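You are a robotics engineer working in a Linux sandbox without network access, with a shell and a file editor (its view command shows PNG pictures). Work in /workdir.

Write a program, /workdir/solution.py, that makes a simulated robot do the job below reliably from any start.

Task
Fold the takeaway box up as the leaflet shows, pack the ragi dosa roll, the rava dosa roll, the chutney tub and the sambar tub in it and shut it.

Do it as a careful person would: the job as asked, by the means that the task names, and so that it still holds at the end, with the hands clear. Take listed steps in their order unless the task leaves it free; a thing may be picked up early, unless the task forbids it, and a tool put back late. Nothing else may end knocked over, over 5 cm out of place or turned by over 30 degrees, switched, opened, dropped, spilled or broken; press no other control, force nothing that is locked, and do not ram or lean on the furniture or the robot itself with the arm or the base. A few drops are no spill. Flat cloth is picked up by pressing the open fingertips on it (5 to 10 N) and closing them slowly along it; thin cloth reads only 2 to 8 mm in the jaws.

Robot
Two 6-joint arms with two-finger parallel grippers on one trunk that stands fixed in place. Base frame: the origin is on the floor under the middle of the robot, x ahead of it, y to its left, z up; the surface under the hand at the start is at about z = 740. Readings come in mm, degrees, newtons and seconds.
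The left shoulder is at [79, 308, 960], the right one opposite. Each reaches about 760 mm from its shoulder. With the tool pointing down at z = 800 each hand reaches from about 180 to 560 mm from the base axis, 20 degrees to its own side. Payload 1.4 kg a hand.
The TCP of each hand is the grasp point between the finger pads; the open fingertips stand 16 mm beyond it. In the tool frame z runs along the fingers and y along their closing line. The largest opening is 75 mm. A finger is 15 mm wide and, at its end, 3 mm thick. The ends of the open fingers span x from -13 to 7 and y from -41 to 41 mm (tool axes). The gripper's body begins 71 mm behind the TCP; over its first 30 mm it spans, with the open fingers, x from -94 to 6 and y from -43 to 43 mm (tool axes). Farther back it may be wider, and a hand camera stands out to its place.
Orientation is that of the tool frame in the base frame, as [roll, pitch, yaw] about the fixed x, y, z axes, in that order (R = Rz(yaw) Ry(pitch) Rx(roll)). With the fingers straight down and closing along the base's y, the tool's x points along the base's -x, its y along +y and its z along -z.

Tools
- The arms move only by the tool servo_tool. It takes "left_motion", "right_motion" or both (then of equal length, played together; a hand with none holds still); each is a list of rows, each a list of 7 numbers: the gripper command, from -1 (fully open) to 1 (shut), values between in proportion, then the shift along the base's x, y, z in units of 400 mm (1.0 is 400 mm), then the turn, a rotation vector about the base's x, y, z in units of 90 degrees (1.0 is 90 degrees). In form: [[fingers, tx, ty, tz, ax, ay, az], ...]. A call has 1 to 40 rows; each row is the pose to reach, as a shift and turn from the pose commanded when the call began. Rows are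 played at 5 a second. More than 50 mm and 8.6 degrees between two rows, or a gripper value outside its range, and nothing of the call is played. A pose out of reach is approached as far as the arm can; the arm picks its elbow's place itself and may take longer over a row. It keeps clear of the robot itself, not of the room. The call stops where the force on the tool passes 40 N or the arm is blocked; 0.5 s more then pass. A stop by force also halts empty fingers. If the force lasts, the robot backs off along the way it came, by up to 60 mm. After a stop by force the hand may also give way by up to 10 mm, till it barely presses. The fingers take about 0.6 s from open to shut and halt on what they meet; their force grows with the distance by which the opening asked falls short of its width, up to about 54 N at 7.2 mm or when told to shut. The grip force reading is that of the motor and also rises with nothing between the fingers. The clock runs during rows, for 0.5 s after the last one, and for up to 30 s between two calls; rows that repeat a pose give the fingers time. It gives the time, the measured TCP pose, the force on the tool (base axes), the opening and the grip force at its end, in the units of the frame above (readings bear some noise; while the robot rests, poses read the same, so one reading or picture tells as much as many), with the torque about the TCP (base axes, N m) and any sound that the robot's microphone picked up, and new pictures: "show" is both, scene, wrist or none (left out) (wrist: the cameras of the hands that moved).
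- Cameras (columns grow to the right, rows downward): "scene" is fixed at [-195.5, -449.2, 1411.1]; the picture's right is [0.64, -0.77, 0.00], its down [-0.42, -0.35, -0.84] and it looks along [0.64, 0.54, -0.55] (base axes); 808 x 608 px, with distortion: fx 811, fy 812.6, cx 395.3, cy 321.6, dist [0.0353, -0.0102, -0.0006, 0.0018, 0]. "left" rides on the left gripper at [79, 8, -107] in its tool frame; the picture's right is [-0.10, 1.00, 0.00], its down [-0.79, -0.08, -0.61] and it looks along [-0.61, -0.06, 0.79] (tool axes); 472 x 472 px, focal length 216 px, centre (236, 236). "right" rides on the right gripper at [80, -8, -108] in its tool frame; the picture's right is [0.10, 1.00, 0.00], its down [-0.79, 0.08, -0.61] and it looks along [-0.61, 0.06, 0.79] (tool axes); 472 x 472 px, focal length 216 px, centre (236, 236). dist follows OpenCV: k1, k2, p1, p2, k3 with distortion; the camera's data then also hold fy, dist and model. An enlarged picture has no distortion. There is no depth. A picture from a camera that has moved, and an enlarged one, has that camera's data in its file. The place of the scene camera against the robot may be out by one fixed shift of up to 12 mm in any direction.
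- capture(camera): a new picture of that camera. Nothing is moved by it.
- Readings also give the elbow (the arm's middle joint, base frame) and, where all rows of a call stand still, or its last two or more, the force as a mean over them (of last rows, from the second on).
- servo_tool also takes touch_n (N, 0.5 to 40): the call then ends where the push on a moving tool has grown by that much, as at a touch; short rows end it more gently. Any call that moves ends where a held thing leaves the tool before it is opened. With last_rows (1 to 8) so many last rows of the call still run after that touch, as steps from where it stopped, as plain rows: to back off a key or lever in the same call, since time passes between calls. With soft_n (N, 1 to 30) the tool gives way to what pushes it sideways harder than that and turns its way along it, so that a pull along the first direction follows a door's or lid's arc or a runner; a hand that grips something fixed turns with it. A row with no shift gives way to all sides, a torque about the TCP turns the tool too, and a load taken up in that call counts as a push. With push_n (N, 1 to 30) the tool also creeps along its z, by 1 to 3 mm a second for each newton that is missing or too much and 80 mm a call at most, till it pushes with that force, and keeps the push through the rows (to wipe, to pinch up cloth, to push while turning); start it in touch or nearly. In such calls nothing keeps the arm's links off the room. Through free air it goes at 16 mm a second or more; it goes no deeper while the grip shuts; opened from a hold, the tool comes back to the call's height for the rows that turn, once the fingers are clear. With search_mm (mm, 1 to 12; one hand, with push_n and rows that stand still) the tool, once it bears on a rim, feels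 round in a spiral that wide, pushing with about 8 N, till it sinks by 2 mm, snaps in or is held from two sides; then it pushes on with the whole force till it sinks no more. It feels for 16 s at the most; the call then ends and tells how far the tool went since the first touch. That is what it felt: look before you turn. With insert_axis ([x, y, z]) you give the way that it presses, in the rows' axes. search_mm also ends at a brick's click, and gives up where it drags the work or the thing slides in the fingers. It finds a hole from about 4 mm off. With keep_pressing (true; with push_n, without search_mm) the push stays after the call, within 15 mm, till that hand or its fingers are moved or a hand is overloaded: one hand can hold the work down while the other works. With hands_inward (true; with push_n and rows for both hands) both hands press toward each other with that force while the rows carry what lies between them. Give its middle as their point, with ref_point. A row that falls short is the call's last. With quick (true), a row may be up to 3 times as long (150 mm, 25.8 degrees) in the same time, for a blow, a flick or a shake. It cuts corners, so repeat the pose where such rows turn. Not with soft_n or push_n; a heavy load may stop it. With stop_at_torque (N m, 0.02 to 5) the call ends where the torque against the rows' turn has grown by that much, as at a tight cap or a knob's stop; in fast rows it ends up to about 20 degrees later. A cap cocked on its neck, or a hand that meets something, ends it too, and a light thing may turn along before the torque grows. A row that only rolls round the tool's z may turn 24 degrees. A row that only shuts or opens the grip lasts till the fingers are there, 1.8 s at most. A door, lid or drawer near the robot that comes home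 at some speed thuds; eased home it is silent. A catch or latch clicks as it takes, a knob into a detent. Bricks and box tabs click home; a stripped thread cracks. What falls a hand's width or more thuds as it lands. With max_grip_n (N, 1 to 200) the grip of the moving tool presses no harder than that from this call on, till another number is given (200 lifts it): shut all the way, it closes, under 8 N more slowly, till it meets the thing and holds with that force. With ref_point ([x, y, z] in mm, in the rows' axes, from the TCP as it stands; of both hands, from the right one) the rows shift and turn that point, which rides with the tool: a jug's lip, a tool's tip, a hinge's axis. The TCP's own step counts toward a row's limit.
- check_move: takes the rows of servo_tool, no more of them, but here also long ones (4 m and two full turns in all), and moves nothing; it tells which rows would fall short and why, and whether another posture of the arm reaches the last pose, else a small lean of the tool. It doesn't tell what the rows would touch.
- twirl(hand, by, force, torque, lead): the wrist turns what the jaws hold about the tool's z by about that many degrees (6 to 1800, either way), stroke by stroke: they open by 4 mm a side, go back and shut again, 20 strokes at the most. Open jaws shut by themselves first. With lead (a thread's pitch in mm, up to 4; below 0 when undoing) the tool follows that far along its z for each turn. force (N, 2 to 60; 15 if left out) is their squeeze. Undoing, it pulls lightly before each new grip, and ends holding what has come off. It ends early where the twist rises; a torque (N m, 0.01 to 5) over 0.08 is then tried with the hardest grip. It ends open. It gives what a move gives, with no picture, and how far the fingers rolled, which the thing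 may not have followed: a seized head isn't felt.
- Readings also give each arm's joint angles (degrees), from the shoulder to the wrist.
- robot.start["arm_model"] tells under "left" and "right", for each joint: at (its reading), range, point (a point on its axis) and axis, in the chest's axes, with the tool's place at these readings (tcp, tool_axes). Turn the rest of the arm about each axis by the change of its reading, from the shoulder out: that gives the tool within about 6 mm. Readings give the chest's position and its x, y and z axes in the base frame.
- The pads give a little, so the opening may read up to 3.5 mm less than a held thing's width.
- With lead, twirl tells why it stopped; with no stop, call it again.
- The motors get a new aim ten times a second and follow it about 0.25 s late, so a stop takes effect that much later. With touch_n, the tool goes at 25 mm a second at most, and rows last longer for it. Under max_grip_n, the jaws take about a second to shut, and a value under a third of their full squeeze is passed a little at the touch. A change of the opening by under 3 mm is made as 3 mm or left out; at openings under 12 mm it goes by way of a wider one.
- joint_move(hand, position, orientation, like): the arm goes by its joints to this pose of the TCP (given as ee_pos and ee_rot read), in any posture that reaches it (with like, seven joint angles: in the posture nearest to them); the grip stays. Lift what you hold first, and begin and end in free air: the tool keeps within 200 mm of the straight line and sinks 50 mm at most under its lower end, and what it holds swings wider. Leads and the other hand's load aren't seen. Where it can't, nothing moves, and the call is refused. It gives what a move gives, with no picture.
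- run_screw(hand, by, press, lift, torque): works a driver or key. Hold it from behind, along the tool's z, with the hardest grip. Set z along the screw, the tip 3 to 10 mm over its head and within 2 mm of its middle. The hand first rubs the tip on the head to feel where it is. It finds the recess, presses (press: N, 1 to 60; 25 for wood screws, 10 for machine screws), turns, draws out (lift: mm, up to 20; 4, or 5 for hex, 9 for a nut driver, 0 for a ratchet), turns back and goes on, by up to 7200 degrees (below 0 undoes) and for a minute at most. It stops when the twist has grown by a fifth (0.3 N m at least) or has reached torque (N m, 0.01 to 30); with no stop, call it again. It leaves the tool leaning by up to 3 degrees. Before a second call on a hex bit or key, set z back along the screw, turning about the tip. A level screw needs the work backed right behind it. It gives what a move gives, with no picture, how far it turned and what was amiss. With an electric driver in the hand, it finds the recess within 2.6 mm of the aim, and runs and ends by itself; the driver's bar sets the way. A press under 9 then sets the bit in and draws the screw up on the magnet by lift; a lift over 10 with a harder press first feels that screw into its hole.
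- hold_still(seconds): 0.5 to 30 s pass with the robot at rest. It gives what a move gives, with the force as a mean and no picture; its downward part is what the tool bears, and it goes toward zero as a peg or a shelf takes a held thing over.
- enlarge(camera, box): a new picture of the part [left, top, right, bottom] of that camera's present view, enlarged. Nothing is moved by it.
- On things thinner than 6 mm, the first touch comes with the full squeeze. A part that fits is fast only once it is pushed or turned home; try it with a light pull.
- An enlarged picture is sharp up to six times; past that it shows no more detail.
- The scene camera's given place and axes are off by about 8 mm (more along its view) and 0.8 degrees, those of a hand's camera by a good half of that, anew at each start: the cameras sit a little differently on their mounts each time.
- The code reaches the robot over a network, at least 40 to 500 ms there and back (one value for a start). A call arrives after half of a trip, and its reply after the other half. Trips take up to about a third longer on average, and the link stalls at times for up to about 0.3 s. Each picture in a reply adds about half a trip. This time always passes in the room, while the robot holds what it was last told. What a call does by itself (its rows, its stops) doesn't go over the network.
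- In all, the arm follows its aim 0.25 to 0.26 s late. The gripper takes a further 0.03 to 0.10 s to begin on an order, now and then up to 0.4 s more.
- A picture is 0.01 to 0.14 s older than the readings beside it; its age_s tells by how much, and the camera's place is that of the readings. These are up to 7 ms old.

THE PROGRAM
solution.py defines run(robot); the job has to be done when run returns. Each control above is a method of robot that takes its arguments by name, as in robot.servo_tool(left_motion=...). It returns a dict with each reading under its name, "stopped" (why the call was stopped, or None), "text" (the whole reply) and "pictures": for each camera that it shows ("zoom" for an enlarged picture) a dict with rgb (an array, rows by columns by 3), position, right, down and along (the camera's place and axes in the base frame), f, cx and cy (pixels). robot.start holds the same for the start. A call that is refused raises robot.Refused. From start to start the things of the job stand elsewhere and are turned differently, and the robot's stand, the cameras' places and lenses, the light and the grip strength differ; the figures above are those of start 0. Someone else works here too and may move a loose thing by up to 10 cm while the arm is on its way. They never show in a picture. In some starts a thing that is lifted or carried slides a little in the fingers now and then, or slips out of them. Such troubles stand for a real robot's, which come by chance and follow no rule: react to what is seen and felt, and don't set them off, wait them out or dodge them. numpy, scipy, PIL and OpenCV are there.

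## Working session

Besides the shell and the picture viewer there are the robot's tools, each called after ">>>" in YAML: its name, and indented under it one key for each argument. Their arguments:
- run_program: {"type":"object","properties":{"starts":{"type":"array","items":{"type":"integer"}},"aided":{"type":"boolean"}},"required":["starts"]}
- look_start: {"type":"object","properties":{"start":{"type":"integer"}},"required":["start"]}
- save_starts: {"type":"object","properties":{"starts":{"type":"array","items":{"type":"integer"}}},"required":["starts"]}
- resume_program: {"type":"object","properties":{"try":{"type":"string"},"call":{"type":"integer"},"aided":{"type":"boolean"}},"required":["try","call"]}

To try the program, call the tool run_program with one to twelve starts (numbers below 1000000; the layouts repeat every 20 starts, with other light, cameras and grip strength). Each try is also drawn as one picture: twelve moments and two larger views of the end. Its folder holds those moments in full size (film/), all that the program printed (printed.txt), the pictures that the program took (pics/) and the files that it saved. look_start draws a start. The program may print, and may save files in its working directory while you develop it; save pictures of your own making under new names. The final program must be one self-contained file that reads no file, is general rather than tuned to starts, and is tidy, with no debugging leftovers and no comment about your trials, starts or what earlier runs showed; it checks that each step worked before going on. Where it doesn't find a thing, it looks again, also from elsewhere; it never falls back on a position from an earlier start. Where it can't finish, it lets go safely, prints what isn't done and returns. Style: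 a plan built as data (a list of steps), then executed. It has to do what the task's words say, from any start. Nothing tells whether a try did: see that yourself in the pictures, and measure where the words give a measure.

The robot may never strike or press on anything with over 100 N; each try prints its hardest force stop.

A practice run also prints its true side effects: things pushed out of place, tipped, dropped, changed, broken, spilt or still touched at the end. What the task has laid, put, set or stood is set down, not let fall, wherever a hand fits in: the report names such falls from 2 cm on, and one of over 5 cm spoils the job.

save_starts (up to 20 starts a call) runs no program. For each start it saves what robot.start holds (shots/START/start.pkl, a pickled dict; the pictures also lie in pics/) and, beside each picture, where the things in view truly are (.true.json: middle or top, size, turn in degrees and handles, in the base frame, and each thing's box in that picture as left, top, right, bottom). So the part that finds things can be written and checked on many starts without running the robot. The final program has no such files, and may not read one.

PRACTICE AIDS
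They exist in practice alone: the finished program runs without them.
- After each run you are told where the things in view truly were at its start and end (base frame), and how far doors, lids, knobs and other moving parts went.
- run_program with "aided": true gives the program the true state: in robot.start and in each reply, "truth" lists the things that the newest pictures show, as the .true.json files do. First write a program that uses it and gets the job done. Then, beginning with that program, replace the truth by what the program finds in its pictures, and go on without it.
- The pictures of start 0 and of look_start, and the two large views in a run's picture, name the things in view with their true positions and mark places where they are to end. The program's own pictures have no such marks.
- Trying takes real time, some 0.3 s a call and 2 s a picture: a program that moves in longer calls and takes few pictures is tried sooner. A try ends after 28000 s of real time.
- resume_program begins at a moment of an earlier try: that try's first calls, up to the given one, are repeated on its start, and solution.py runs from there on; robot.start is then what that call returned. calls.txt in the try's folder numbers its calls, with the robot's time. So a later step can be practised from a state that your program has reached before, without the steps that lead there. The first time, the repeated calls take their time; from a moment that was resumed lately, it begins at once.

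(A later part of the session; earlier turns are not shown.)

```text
141s rs 92 (91) | 254s ls 91 (91) | 334s lfe 86 (88) | 388s rbe 31 (31) | 450s lbe 86 (86) | 506s rbe 91 (90) | 559s rfe 17 (18) | 615s rfe 91 (90) | 735s fw 88 (90) | 816s bw 46 (43) | 900s rlw 74 (76) | 982s llw 70 (68) | 1040s lf 67 (67) | 1088s rdr -5 | 1137s rdr -6 | 1183s ct -1 | 1231s st -2 | 1278s l 94 (65) | 1338s l 89 (90) | The box is folded, packed and shut.

start 96: the program ran to its end; ended at 1352 s after 689 calls; force stops 0; side effects: none; picture: runs/084_start96/film.png
truly, at the start (base frame, mm): takeaway box middle [391.0, 134.0, 741.0], turned 169.0 degrees; ragi dosa roll middle [312.0, -281.0, 756.0], turned -106.0 degrees; takeaway box inside top [391.0, 132.0, 743.0], turned 169.0 degrees; rava dosa roll middle [293.0, -338.0, 756.0], turned -109.0 degrees; chutney tub middle [237.0, 361.0, 754.0], turned 75.0 degrees; sambar tub middle [566.0, 421.0, 754.0], turned -52.0 degrees; takeaway box front wall middle [415.0, 255.0, 741.0], turned to -0.0 degrees (shut 90.0, open 0.0); takeaway box right back ear middle [251.0, 37.0, 741.0], turned to 0.0 degrees (shut 90.0, open 0.0); takeaway box right lid wing middle [237.0, -85.0, 741.0], turned to 0.0 degrees (shut 90.0, open 0.0); takeaway box wall top middle [421.0, 284.0, 741.0], turned to -0.0 degrees (shut 90.0, open 0.0); takeaway box right front ear middle [299.0, 277.0, 741.0], turned to -0.0 degrees (shut 90.0, open 0.0); takeaway box inner wall middle [427.0, 313.0, 741.0], turned to -0.0 degrees (shut 90.0, open 0.0); takeaway box back wall middle [367.0, 13.0, 741.0], turned to -0.0 degrees (shut 90.0, open 0.0); takeaway box lid middle [343.0, -103.0, 741.0], turned to 0.0 degrees (shut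 90.0, open 0.0); takeaway box right side middle [275.0, 157.0, 741.0], turned to 0.0 degrees (shut 90.0, open 0.0); takeaway box left front ear middle [531.0, 231.0, 741.0], turned to -0.0 degrees (shut 90.0, open 0.0)
truly, at the end (base frame, mm): steel dosa platter middle [303.0, -310.0, 744.0], turned -108.0 degrees; takeaway box right side middle [359.0, -113.0, 768.0], turned to 89.3 degrees (shut 90.0, open 0.0); takeaway box right lid wing middle [360.0, -109.0, 772.0], turned to 88.0 degrees (shut 90.0, open 0.0); takeaway box left side middle [331.0, 68.0, 768.0], turned to 90.0 degrees (shut 90.0, open 0.0); takeaway box left lid wing middle [333.0, 64.0, 772.0], turned to 88.1 degrees (shut 90.0, open 0.0); takeaway box wall top middle [253.0, -37.0, 794.0], turned to 90.6 degrees (shut 90.0, open 0.0); takeaway box front wall middle [250.0, -37.0, 768.0], turned to 89.5 degrees (shut 90.0, open 0.0); takeaway box lid flap middle [260.0, -36.0, 769.0], turned to 89.8 degrees (shut 90.0, open 0.0); takeaway box inner wall middle [257.0, -36.0, 768.0], turned to 88.6 degrees (shut 90.0, open 0.0); takeaway box lid middle [350.0, -22.0, 793.0], turned to 90.5 degrees (shut 90.0, open 0.0)
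truly, parts that move: takeaway box front wall turns from 90 (shut) to 0 (open) degrees: -0 at the start, -0 to 90.5 on the way, 89.5 at the end; takeaway box right back ear turns from 90 (shut) to 0 (open) degrees: 0 at the start, -40.6 to 162.5 on the way, 89.8 at the end; takeaway box right lid wing turns from 90 (shut) to 0 (open) degrees: 0 at the start, 0 to 146.1 on the way, 88 at the end; takeaway box wall top turns from 90 (shut) to 0 (open) degrees: -0 at the start, -0 to 98.1 on the way, 90.6 at the end; takeaway box right front ear turns from 90 (shut) to 0 (open) degrees: -0 at the start, -73.8 to 161.4 on the way, 89.6 at the end; takeaway box inner wall turns from 90 (shut) to 0 (open) degrees: -0 at the start, -0 to 109.9 on the way, 88.6 at the end; takeaway box back wall turns from 90 (shut) to 0 (open) degrees: -0 at the start, -0.6 to 90.5 on the way, 90.4 at the end; takeaway box lid turns from 90 (shut) to 0 (open) degrees: 0 at the start, -1.6 to 90.5 on the way, 90.5 at the end
130s rs 92 (89) | 232s ls 89 (90) | 291s lfe 85 (88) | 341s rbe 22 (25) | 394s rbe 92 (90) | 468s rfe 88 (90) | 540s lbe 79 (79) | 590s lbe 82 (81) | 648s lbe 85 (84) | 780s fw 87 (90) | 840s bw 45 (44) | 922s rlw 80 (80) | 1004s llw 69 (68) | 1075s lf 68 (68) | 1114s rdr -3 | 1153s rdr -1 | 1196s ct -2 | 1248s st -7 | 1292s l 99 (65) | 1352s l 89 (90) | The box is folded, packed and shut.
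```

```bash
cd /workdir && ls && wc -l s/*.py && cat exp.py | wc -l && tail -40 runs/084_start72/printed.txt
```

```text
__pycache__
exp.py
log.pkl
mk.sh
old
ops.py
pics
runs
s
s_bak1
s_bak2
s_bak3
s_bak4
s_bak5
s_bak6
s_bak7
s_bak8
shots
solution.py
src
start0
tmp
   192 s/a_kin.py
   103 s/b_box.py
   141 s/c_arms.py
   410 s/d_eyes.py
   406 s/e_cell.py
   807 s/f_ops.py
   117 s/g_plan.py
    82 s/z_dev.py
  2258 total
0
154s rs 89 (88) | 252s ls 90 (90) | 311s lfe 92 (88) | 362s rfe 19 (19) | 415s rfe 92 (90) | left back ear: the box is not where it was
473s lbe -31 (-31) | 532s lbe 79 (80) | 600s lbe 83 (83) | 666s rbe 28 (28) | 718s rbe 88 (88) | front wall: the finger jams against the front
804s fw 3 (0) | front wall: the box is not where it was
867s fw 2 (0) | 999s fw 88 (90) | 1073s bw 47 (45) | 1152s llw 73 (73) | 1227s rlw 52 (50) | 1321s rlw 77 (70) | 1373s lf 52 (53) | 1467s lf 66 (61) | 1527s rdr -7 | 1583s rdr -10 | chutney tub: the left hand fell short
1655s ct -1000 | chutney tub: the left hand fell short
1727s ct -1000 | chutney tub: the left hand fell short
1800s ct -1000 | chutney tub: the left hand fell short
1872s ct -1000 | chutney tub: the left hand fell short
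1944s ct -1000 | Stopped, as it did not come out as it should. Not done: pack the chutney tub; pack the sambar tub; lower the lid, wings inside; shut the lid, flap inside
```

```bash
cd /workdir && cat s/g_plan.py && cat s/f_ops.py | sed -n 1,330p
```

```text
# ---------------------------------------------------------------- the plan

# A step works on its parts, in the order that suits the hands, till each one's progress has reached the aim.
# If that fails in so many tries, the least will do. place: where the box had best stand, front wall to the left.
# needs: what has to last of the step before, which is otherwise done again.
Step = collections.namedtuple("Step", "what work parts progress aim least tries place needs", defaults=[lambda cell: True])
SETBACKS = 4  # how often the plan may go back a step


def angle(cell, name):
    return cell.box.angles[name]


def front_rolled(cell, name):
    rolled = min(cell.box.angles[crease] + 15 * (crease != "front wall") for crease in FRONT_CREASES)
    return rolled if cell.arms.clicks >= 2 else min(rolled, 82)


def lid_lowered(cell, name):
    angles = cell.box.angles
    allowance = 10 * (lid_turn(cell.box) > 143)  # so far down, a wing is hard to see, and splayed wide unless it is inside
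    return min(angles["back wall"] + 8, angles["lid"] + 36, *(angles[name] + allowance for name in panels("wing")))


def lid_stays_down(cell):
    return lid_turn(cell.box) > 160 or lid_lowered(cell, "lid") > 76


def lid_shut(cell, name):
    total = lid_turn(cell.box)
    allowance = np.clip(6 * (total - 171), 20, 45)  # the lower the lid, the flatter what is left outside has to lie
    return min(total - 90, *(cell.box.angles[name] + allowance for name in ("lid flap", *panels("wing"))))


def packed(cell, name):
    return -misplacement(cell, name)


def panels(ending):
    return [name for name in NAMES if name.endswith(ending)]


PLAN = [
    Step("stand the side walls up", SideFold, panels("side"), angle, 84, 78, 8, (390, 40, 170)),
    Step("fold the four ears in", ear_fold, panels("ear"), angle, 82, 76, 4, (390, 40, 180)),
    Step("roll the front wall over the ears", FrontFold, ["front wall"], front_rolled, 84, 80, 3, (390, 40, 180)),
    Step("raise the back wall and the lid", BackFold, ["back wall"], angle, 32, 24, 3, (390, 100, 180)),
    Step("fold the lid's wings", wing_fold, panels("wing"), angle, 62, 52, 3, (365, 0, 270)),
    Step("fold the lid's flap", flap_fold, ["lid flap"], angle, 60, 50, 3, (365, 0, 270)),
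    *(Step(f"pack the {name}", Pack, [name], packed, -11, -22, 5, (365, 0, 270)) for name in PLACES),
    Step("lower the lid, wings inside", Lower, ["lid"], lid_lowered, 83, 80, 4, (385, 0, 268)),
    Step("shut the lid, flap inside", Shut, ["lid"], lid_shut, 87, 84, 5, None, lid_stays_down),
]


def carry_out(cell, step):
    """Do a step, looking at the box after each try; False if the step before it has come undone."""
    tries = dict.fromkeys(step.parts, step.tries)
    BARRED.update({hand: [] for hand in HANDS})
    while todo := [part for part in step.parts if tries[part] and step.progress(cell, part) < step.aim]:
        def best_work(box):
            return max(((step.work(cell, box, part), part) for part in todo), key=lambda pair: pair[0].margin)

        work, part, former, troubled = None, todo[0], cell.box, False
        note_state(cell, step.what)
        try:
            work, part = arrange(cell, best_work, step.place)
            cell.retries = step.tries - tries[part]
            work.run()
            cell.park()
        except Trouble as trouble:
            print(f"{part}: {trouble}")
            troubled = True
            cell.retreat()
        tries[part] -= 1
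        try:
            cell.survey(work.loose if work else (), former, troubled or tries[part] < step.tries - 2)
        except Trouble as trouble:
            print(f"looking at the box: {trouble}")
            cell.retreat()
            cell.survey(work.loose if work else (), former, True)
        if part in PLACES and part not in cell.loads():
            cell.seek(part)
        note(f"{cell.arms.reading['t']:.0f}s", AB(part), f"{step.progress(cell, part):.0f}", *([f"({TRUTH[part]['now']:.0f})"] if "now" in TRUTH.get(part, {}) else []), same_line=True)
        if not step.needs(cell):
            return False
    if min(step.progress(cell, part) for part in step.parts) < step.least:
        raise Trouble("it did not come out as it should")
    return True


def run(robot):
    cell, done, setbacks = Cell(robot), 0, 0
    try:
        for offset in (0, 60, -50):
            try:
                cell.explore(offset)
                break
            except Trouble as trouble:
                print(f"looking round: {trouble}")
                cell.retreat()
        else:
            raise Trouble("the things of the job were not found")
        cell.mirrored = abs(wrap(cell.box.yaw)) < 90
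        while done < len(PLAN):
            if carry_out(cell, PLAN[done]):
                done += 1
            else:
                done, setbacks = done - 1, setbacks + 1
                if setbacks > SETBACKS:
                    raise Trouble("the work keeps coming undone")
        print("The box is folded, packed and shut.")
    except Trouble as trouble:
        cell.retreat()
        print(f"Stopped, as {trouble}. Not done: " + "; ".join(step.what for step in PLAN[done:]))

# ----------------------------------------------------------- moving the box

def glide(box, goal, lags=(1, 1, 1)):
    """Poses (x, y, yaw) from where the box stands to a goal; what has a greater lag changes later on the way."""
    change = np.array([*(goal[:2] - box.origin[:2]), wrap(goal[2] - box.yaw)])
    count = int(max(norm(change[:2]) / 18, abs(change[2]) / 5) * max(lags) ** 0.5) + 2
    return box.place + np.linspace(0, 1, count)[:, None] ** lags * change


def way_round(cell, box, goal, least, straight):
    """The lags of a glide that leaves the box so much room, or None."""
    for lags in [(1, 1, 1)] + [(4, 1, 4), (1, 1, 4), (4, 1, 1), (4, 4, 1), (1, 4, 1), (1, 4, 4)] * (not straight):
        if cell.free(box, glide(box, goal, lags)).min() >= least:
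            return lags
    return None


class Carry:
    """Slide the box over the table by one of its standing walls."""

    def __init__(self, cell, box, goal, lags):
        self.cell, self.goal, self.lags = cell, goal, lags
        walls = [(f"{side} side", v) for side in SIDES.values() for v in (0, -35, 35) if box.angles[f"{side} side"] > 65]
        if box.angles["inner wall"] > 80:
            walls += [("front wall", u) for u in (0, -35, 35)]
        motion = [box.change_to(box.moved(*pose))[::-1] for pose in glide(box, goal, lags)]
        self.grip = WallGrip(cell, box, HANDS, walls, motion)
        self.margin = self.grip.margin

    def run(self):
        cell, grip = self.cell, self.grip
        grip.take()
        changes = [cell.box.change_to(cell.box.moved(*pose)) for pose in glide(cell.box, self.goal, self.lags)]
        cell.arms.go(grip.hand, *((spin @ grip.tip + shift + UP, spin @ grip.R) for shift, spin in changes), rest=1)
        cell.box = cell.box.moved(*self.goal)
        grip.let_go()


class Drag:
    """Slide the flat blank over the table under the fingertips; it cannot be turned this way."""
    WEIGHT = 12.0

    def __init__(self, cell, box, goal):
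        self.cell, self.goal, self.shift = cell, goal, np.array([*(goal[:2] - box.origin[:2]), 0])
        self.tip = box.at(0, 60, CARD)
        R, lean = fan((0, 15, 28))
        options = []
        for hand in HANDS:
            margin = np.minimum.reduce([body(hand, self.tip + offset + UP * z, R, 0)[1]
                                        for offset in (0, self.shift) for z in (-10, 90)])
            score = np.minimum(margin, 40) - 0.5 * lean
            options.append((score.max(), margin[np.argmax(score)], hand, R[np.argmax(score)]))
        _, self.margin, self.hand, self.R = max(options, key=lambda option: option[0])

    def run(self):
        cell, arms, hand = self.cell, self.cell.arms, self.hand
        cell.travel(hand, self.tip + UP * 90, self.R, 0)
        cell.confirm(hand)
        arms.go(hand, (self.tip + UP * 8,), step=20)
        arms.go(hand, pushing(hand, self.tip - UP * 2, self.R, -5 * UP), step=5, rest=1)
        start = arms.pose(hand)[0]
        force = self.WEIGHT * (0.45 * unit(self.shift) - UP)
        shares = np.linspace(0, 1, int(norm(self.shift) / 14) + 2)
        arms.go(hand, pushing(hand, start, self.R, -self.WEIGHT * UP),
                *(pushing(hand, start + self.shift * k, self.R, force) for k in shares), step=15, rest=1)
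        end = arms.pose(hand)[0]
        cell.box = cell.box.moved(*(cell.box.origin + end - start)[:2], cell.box.yaw)
        arms.go(hand, (end, self.R), (end + UP * 10,), (end + UP * 90,), step=16)


def arrange(cell, plan, wanted):
    """Plan a piece of work, after bringing the box as near to a wanted (x, y, yaw) as suits it."""
    for attempt in range(4):
        box, poses, cost = cell.box, cell.box.place[None], [0]
        flat = max(box.angles["left side"], box.angles["right side"]) < 65
        least = min(15, cell.free(box, poses)[0] - 2)
        if wanted is not None:
            x, y, yaw = (wanted[0], -wanted[1], 180 - wanted[2]) if cell.mirrored else wanted
            yaws = [box.yaw] if flat else yaw + np.arange(-50, 51, 10)
            others = np.array(list(itertools.product(x + np.arange(-80, 121, 20), y + np.arange(-240, 241, 20), yaws)))
            poses = np.vstack([poses, others[cell.free(box, others) > max(least, 8)]])
            cost = np.hypot(norm((poses[:, :2] - [x, y]) * [1.5, 1]), 3 * wrap(poses[:, 2] - yaw))
            cost[0] -= 60 + 100 * attempt
        best = (0, None, None, None)
        for rank, index in enumerate(np.argsort(cost)[:500]):
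            if rank > 160 and best[0] > 5:
                break
            work, part = plan(box.moved(*poses[index]))
            margin, shift = work.margin + (4 if index == 0 else 0), None
            if index and margin > best[0]:
                lags = way_round(cell, box, poses[index], min(least, 6), flat)
                if lags is None:
                    continue
                shift = Drag(cell, box, poses[index]) if flat else Carry(cell, box, poses[index], lags)
                margin = min(margin, shift.margin + 6)
            if margin > best[0]:
                best = (margin, work, part, shift)
            if margin >= GOOD:
                break
        margin, work, part, shift = best
        note("arrange", part, box.place, float(margin), shift and shift.goal, quiet=True)
        if work is None:
            break
        if shift:
            shift.run()
            cell.park()
        if not (shift and flat):
            return work, part
        cell.survey()
    raise Trouble("there is no place for the box where the hands can do this")


# ----------------------------------------------------------------- folding

class SideFold:
    """Pry a side wall off the table by its edge and press it right over, so that it springs back upright."""
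    KEY_ROWS = [(-62, 90, 8, OPEN, 0, 0), (-62, 0, 8, OPEN, 0, 0), (-52, 0, 8, OPEN, 13, 0), (-30, 35, 8, OPEN, 9, 0),
                (0, 45, 8, 40, 6, 0), (46, 15, 8, 25, 4, -20)]

    def __init__(self, cell, box, name):
        self.cell, self.name, self.margin = cell, name, -100.0
        s = self.s = signs(name)[0]
        self.ears = [f"{SIDES[s]} {end} ear" for end in ENDS.values()]
        self.loose = [{name: range(0, 111, 4)}] + [{ear: range(-80, 31, 5)} for ear in self.ears]
        tree, options = cell.tree(), []
        for hand, v, camera in itertools.product(HANDS, (0, -25, 25, -50, 50), (1, -1)):
            lane = Lane(cell, hand, box.at(s * SIDE_U, v), -s * box.U, camera)
            work, margin = lane.judge(self.KEY_ROWS, tree)
            on_table = lane.point(-75, 0)[0] - cell.table_edge
            options.append((min(margin, on_table + 10), v, lane, work))
        for margin, v, lane, work in sorted(options, key=lambda option: -min(option[0], 40))[:6]:
            if margin <= max(self.margin, 0):
                continue
            holder = OTHER[lane.hand]
            toward = np.sign((SHOULDER[holder] - box.origin) @ box.V)
            spots = [(s * u, v + toward * dv) for u, dv in ((0, 30), (0, 42), (-12, 42), (0, 54)) if abs(v + toward * dv) < 85]
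            hold = Hold(cell, box, holder, spots, work, 20, push=lane.inward * 8)
            if min(margin, hold.margin) > self.margin:
                self.margin, self.lane, self.hold, self.v = min(margin, hold.margin), lane, hold, v
            if self.margin > 28:
                break

    def press_edge(self, angle, push):
        """Bring the pad against the wall's edge; tells where that edge is."""
        lane = self.lane
        height, down = max(WALL * sin(angle) - 9, 0), -3 * (angle < 10)
        lane.stroke([(-WALL * cos(angle) - 12, height + z, 8, OPEN, 0, down) for z in (3, 0)], step=14, rest=1)
        lane.put(-WALL * cos(angle), height, 8, OPEN, (3, down))
        for share in (0.55, 1):
            x = lane.where()[0]
            deeper = 1.2 * (angle < 10 and x > -WALL - 7)  # the pad is to bite at the very bottom of the edge
            lane.put(x, height - deeper, 8, OPEN, (push * share, down), step=14)
            if lane.where()[0] > 16 - WALL * cos(angle):
                self.back_off()
                raise Trouble("the finger rode over the wall's edge")
        return lane.where()[0]

    def back_off(self):
        x, z = self.lane.where()
        self.lane.stroke([(x, z + 3, 8, OPEN, 0, 0), (-67, max(z + 3, 20), 8, OPEN, 0, 0)], step=20)

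    def pry(self):
        """A brisk lift by friction, after which the edge stays clear of the table."""
        push = (13, 16, 11)[self.cell.retries % 3]
        x = self.press_edge(0, push)
        rows = [(x + WALL * (1 - cos(a)), WALL * sin(a), 8, OPEN, push, lift) for a, lift in ((5, 3), (13, 3), (22, 2), (30, 1))]
        self.lane.stroke(rows + rows[-1:] + [(x, 27, 8, OPEN, 0, 0), (-66, 22, 8, OPEN, 0, 0)], step=22)

    def lift(self, start):
        """Carry the edge up by friction till the wall is steep enough to be pushed."""
        lane = self.lane
        x = self.press_edge(start, 12)
        for before, angle in itertools.pairwise([start] + [a for a in (25, 42) if a > start]):
            lane.put(lane.where()[0] + WALL * (cos(before) - cos(angle)), WALL * sin(angle) - 8, 8, OPEN, (12, 0))
            if lane.where()[0] > x + WALL * (cos(start) - cos(angle)) + 28:
                self.back_off()
                raise Trouble("the finger slipped off the wall's edge")

    def run(self):
        cell, lane = self.cell, self.lane
        self.hold.down()
        cell.travel(lane.hand, *lane.pose(-62, 90, 8, OPEN), OPEN)
        cell.confirm(lane.hand)
        lane.crease, lane.inward, lane.hold = cell.box.at(self.s * SIDE_U, self.v), -self.s * cell.box.U, self.hold
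        lane.feel_table(-64, 8, OPEN)
        angle = cell.box.angles[self.name]
        if angle < 7:
            self.pry()
            angle = 9
        if angle < 42:
            self.lift(angle)
        for a in (55, 75, 95, 112, 126):
            lane.track(-44 * cos(a) - 1.5, 44 * sin(a), 8, OPEN if a < 80 else 40, (0, -4), (9, 2))
        for x, z in ((36, 33), (43, 26), (46, 19), (46, 14), (46, 14)):
            lane.track(x, z, 8, 25, (2, -20), (4, 0))
        for a in (150, 125, 105, 88):
            lane.put(-45 * cos(a) - 3, 45 * sin(a) + 2, 8, 25)
        lane.put(-12, 46, 8, 45)
        lane.put(-12, 90, 8, 45, step=25)
        cell.box = cell.box.folded({self.name: 90, **dict.fromkeys(self.ears, -40)})
        self.hold.off()


class GripFold:
    """Grip a panel, turn it far over its crease, bring it back to square and let go."""

    def __init__(self, cell, box, name, goal, grips, schedules, spots, weight):
        """grips: (point, tool axes) on the flat panel; schedules: first and last angles of the other creases."""
        self.cell, self.name, self.margin = cell, name, -100.0
        self.loose = [{other: box.angles[other] + np.arange(-24, 25, 4) for other in schedules[0]}, {name: range(-60, 121, 4)}]
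        start, clutter, options = box.angles[name], cell.tree(), []
        for schedule, ahead in itertools.product(schedules, (0, 14)):
            angles = np.r_[np.arange(start + ahead, goal - 4, 8), goal]
            states = [{other: first + (last - first) * k for other, (first, last) in schedule.items()} | {name: angle}
                      for angle, k in zip(angles, np.linspace(0, 1, len(angles)))]
            frames = self.frames(box, states)
            for hand, grip in itertools.product(HANDS, grips):
                tips, R = self.poses(frames, grip)
                balls, margin = body(hand, tips, R, CARD)
                before, ready = body(hand, tips[0] - np.outer((0, 50), R[0, :, 2]), R[[0, 0]], 48)
                margin = np.minimum.accumulate(np.minimum(margin + 8, 2 * clearance(balls, clutter)))
                count = np.sum(margin > GOOD) - 1
                if ready.min() > 4 and count > 2 and angles[count - 1] > min(start + 60, goal - 13):
                    least = min(margin[count], ready.min() + 10)
                    score = angles[count - 1] + min(least, 30) - 0.3 * ahead
                    options.append((score, least, hand, grip, states[:count], np.concatenate([balls[:count + 1:2], before])))
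        for _, margin, hand, grip, states, work in sorted(options, key=lambda option: -option[0])[:5]:
            hold = Hold(cell, box, OTHER[hand], spots, work, weight, [box.folded(states[1]), box.folded(states[-1])])
            if min(margin, hold.margin) > self.margin:
                self.margin, self.hand, self.grip, self.states, self.hold = min(margin, hold.margin), hand, grip, states, hold
            if self.margin >= GOOD:
                break

    def frames(self, box, states):
        """The panel as it stands now, turned as in the first state; then the panel in each state."""
        frames = [box.folded(state).frame(self.name) for state in states]
        return [(*box.frame(self.name), frames[0][1])] + [(shift, axes, axes) for shift, axes in frames]

    @staticmethod
    def poses(frames, grip):
        shifts, axes, facing = map(np.array, zip(*frames))
        return shifts + axes[..., :2] @ grip[0], facing @ grip[1]

    def way(self, states):
        return list(zip(*self.poses(self.frames(self.cell.box, states), self.grip)))

    def run(self):
        cell, arms, hand, name = self.cell, self.cell.arms, self.hand, self.name
        self.hold.down()
        tip, R = self.way(self.states)[0]
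        cell.travel(hand, tip - 50 * R[:, 2], R, 48)
        cell.confirm(hand, *self.states[0])
        over, first, *way = self.way(self.states)
        arms.go(hand, over, (None, None, 16), first, step=18, rest=1)
        arms.go(hand, (None, None, 0), rest=3)
        if not 0.8 < arms.width(hand) < 7:
            raise Trouble(f"the {name} is not in the jaws")
        note(name, hand, self.states[0], self.states[-1], self.margin, true_angles(), quiet=True)
        arms.go(hand, *way, step=15, rest=8)
        note("  top", arms.width(hand), true_angles(), quiet=True)
        settled = max(0.62 * (self.states[-1][name] - 12), self.states[0][name])
        back = [state for state in self.states[::-1] if state[name] > settled + 3]
        back.append({**(back or self.states)[-1], name: settled})
        way = self.way(back)[1:]
        arms.go(hand, *way, step=15)
        arms.go(hand, (None, None, 30), rest=3)
        tip, R = way[-1]
        arms.go(hand, (tip - 55 * R[:, 2],), step=20)
        cell.box = cell.box.folded({name: settled})
        self.hold.off()


def ear_fold(cell, box, name):
    s, t = signs(name)
    down = np.array([-s, 0.0, 0])
    grips = [(np.array([s * (SIDE_U + 32), t * (EAR_V + 40 + 4 * camera)]), aim(down, np.array([0, t * camera, 0.0])))
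             for camera in (1, -1)]
    spots = [(s * u, t * v) for u, v in ((0, -20), (-25, -20), (0, -50), (-30, -50), (-40, 30))]
    return GripFold(cell, box, name, 163, grips, [{f"{SIDES[s]} side": (90, 90)}], spots, 12)


def wing_fold(cell, box, name):
    s = signs(name)[0]
    out, down = np.array([s, 0.0, 0]), np.array([0, -1.0, 0])
    grips = [(np.array([s * (WING_U + 33), 296.0]), aim(mix(down, -out, slant), camera * out))
             for camera, slant in ((1, 20), (1, 30), (-1, 5))]
    a, b = box.angles["back wall"], box.angles["lid"]
    schedules = [{"back wall": (a + first, a + last), "lid": (b + first / 2, b + last / 2)}
                 for first, last in ((0, 0), (0, 20), (14, 20), (14, 36))]
    spots = [(-s * u, v) for u, v in ((40, -30), (55, -50), (20, -55), (55, 0))]
    return GripFold(cell, box, name, 150, grips, schedules, spots, 16)


def flap_fold(cell, box, name):
    down, across = np.array([0, -1.0, 0]), np.array([1.0, 0, 0])
    grips = [(np.array([camera * u, FLAP_V + 22]), aim(mix(down, across, -0.6 * camera * u), camera * across))
             for camera in (1, -1) for u in (0, 25, 40)]  # off the middle, the fingers' broad side faces away from the wing
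    a, b = box.angles["back wall"], box.angles["lid"]
    schedules = [{"back wall": (a + first, a + 7 - last), "lid": (b + first / 2, b - 7 - last / 2)}
                 for first in (0, 20) for last in (4, 10)]
    spots = [(u, v) for u in (-55, 55) for v in (-50, 0, 50)]
    return GripFold(cell, box, name, 124, grips, schedules, spots, 18)


class FrontFold:
    """Raise the front wall, roll the inner wall over the ears and press its tabs home."""
    KEY_ROWS = [(-135, 60, 50, 0, 0, 0), (-135, 8, 50, 0, 0, 0), (-60, 24, 50, 0, 6, 0), (-3, 48, 35, 0, 6, 0),
                (-30, 45, 35, 52, 4, -6), (0, 22, 0, 30, 8, -8), (0, 11, 0, 30, 8, -15), (3, 54, 0, 0, 0, -22)]
    RAISING = [(-84, 23, 50), (-72, 21, 50), (-60, 16, 50), (-50, 15, 50), (-42, 17, 50), (-36, 28, 47), (-28, 36, 43),
               (-19, 41, 38), (-11, 45, 35), (-7, 48, 35)]
    ROLLING = [(-8, 64, 35, 0), (0, 82, 35, 20), (10, 83, 35, 52), (20, 78, 35, 52), (28, 68, 33, 52), (32, 57, 30, 52),
               (32, 46, 26, 50), (28, 36, 21, 43)]
    loose = [FRONT_CREASES]

    def __init__(self, cell, box, name):
        self.cell, self.margin = cell, -100.0
        tree = cell.tree()
        tipped = turn(box.U, -2.5)
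        raised = [(np.eye(3), 0 * UP), (tipped, box.origin - tipped @ box.origin + UP * 38)]
        for hand, u, camera in itertools.product(HANDS, (0, -20, 20), (1, -1)):
            lane = Lane(cell, hand, box.at(u, -END_V), box.V, camera)
            work, margin = lane.judge(self.KEY_ROWS, tree)
            margin = min(margin, 30 - abs(u) / 4)
            if margin <= max(self.margin, 0):
                continue
            hold = Hold(cell, box, OTHER[hand], [(u, v) for v in (20, 35, 50, 65)], work, 18, push=box.V * 6)
            walls = [(f"{side} side", v) for side in SIDES.values() for v in (-30, 10)]
            grip = WallGrip(cell, box, [OTHER[hand]], walls, raised, work[:3])
            if min(margin, hold.margin, grip.margin) > self.margin:
```

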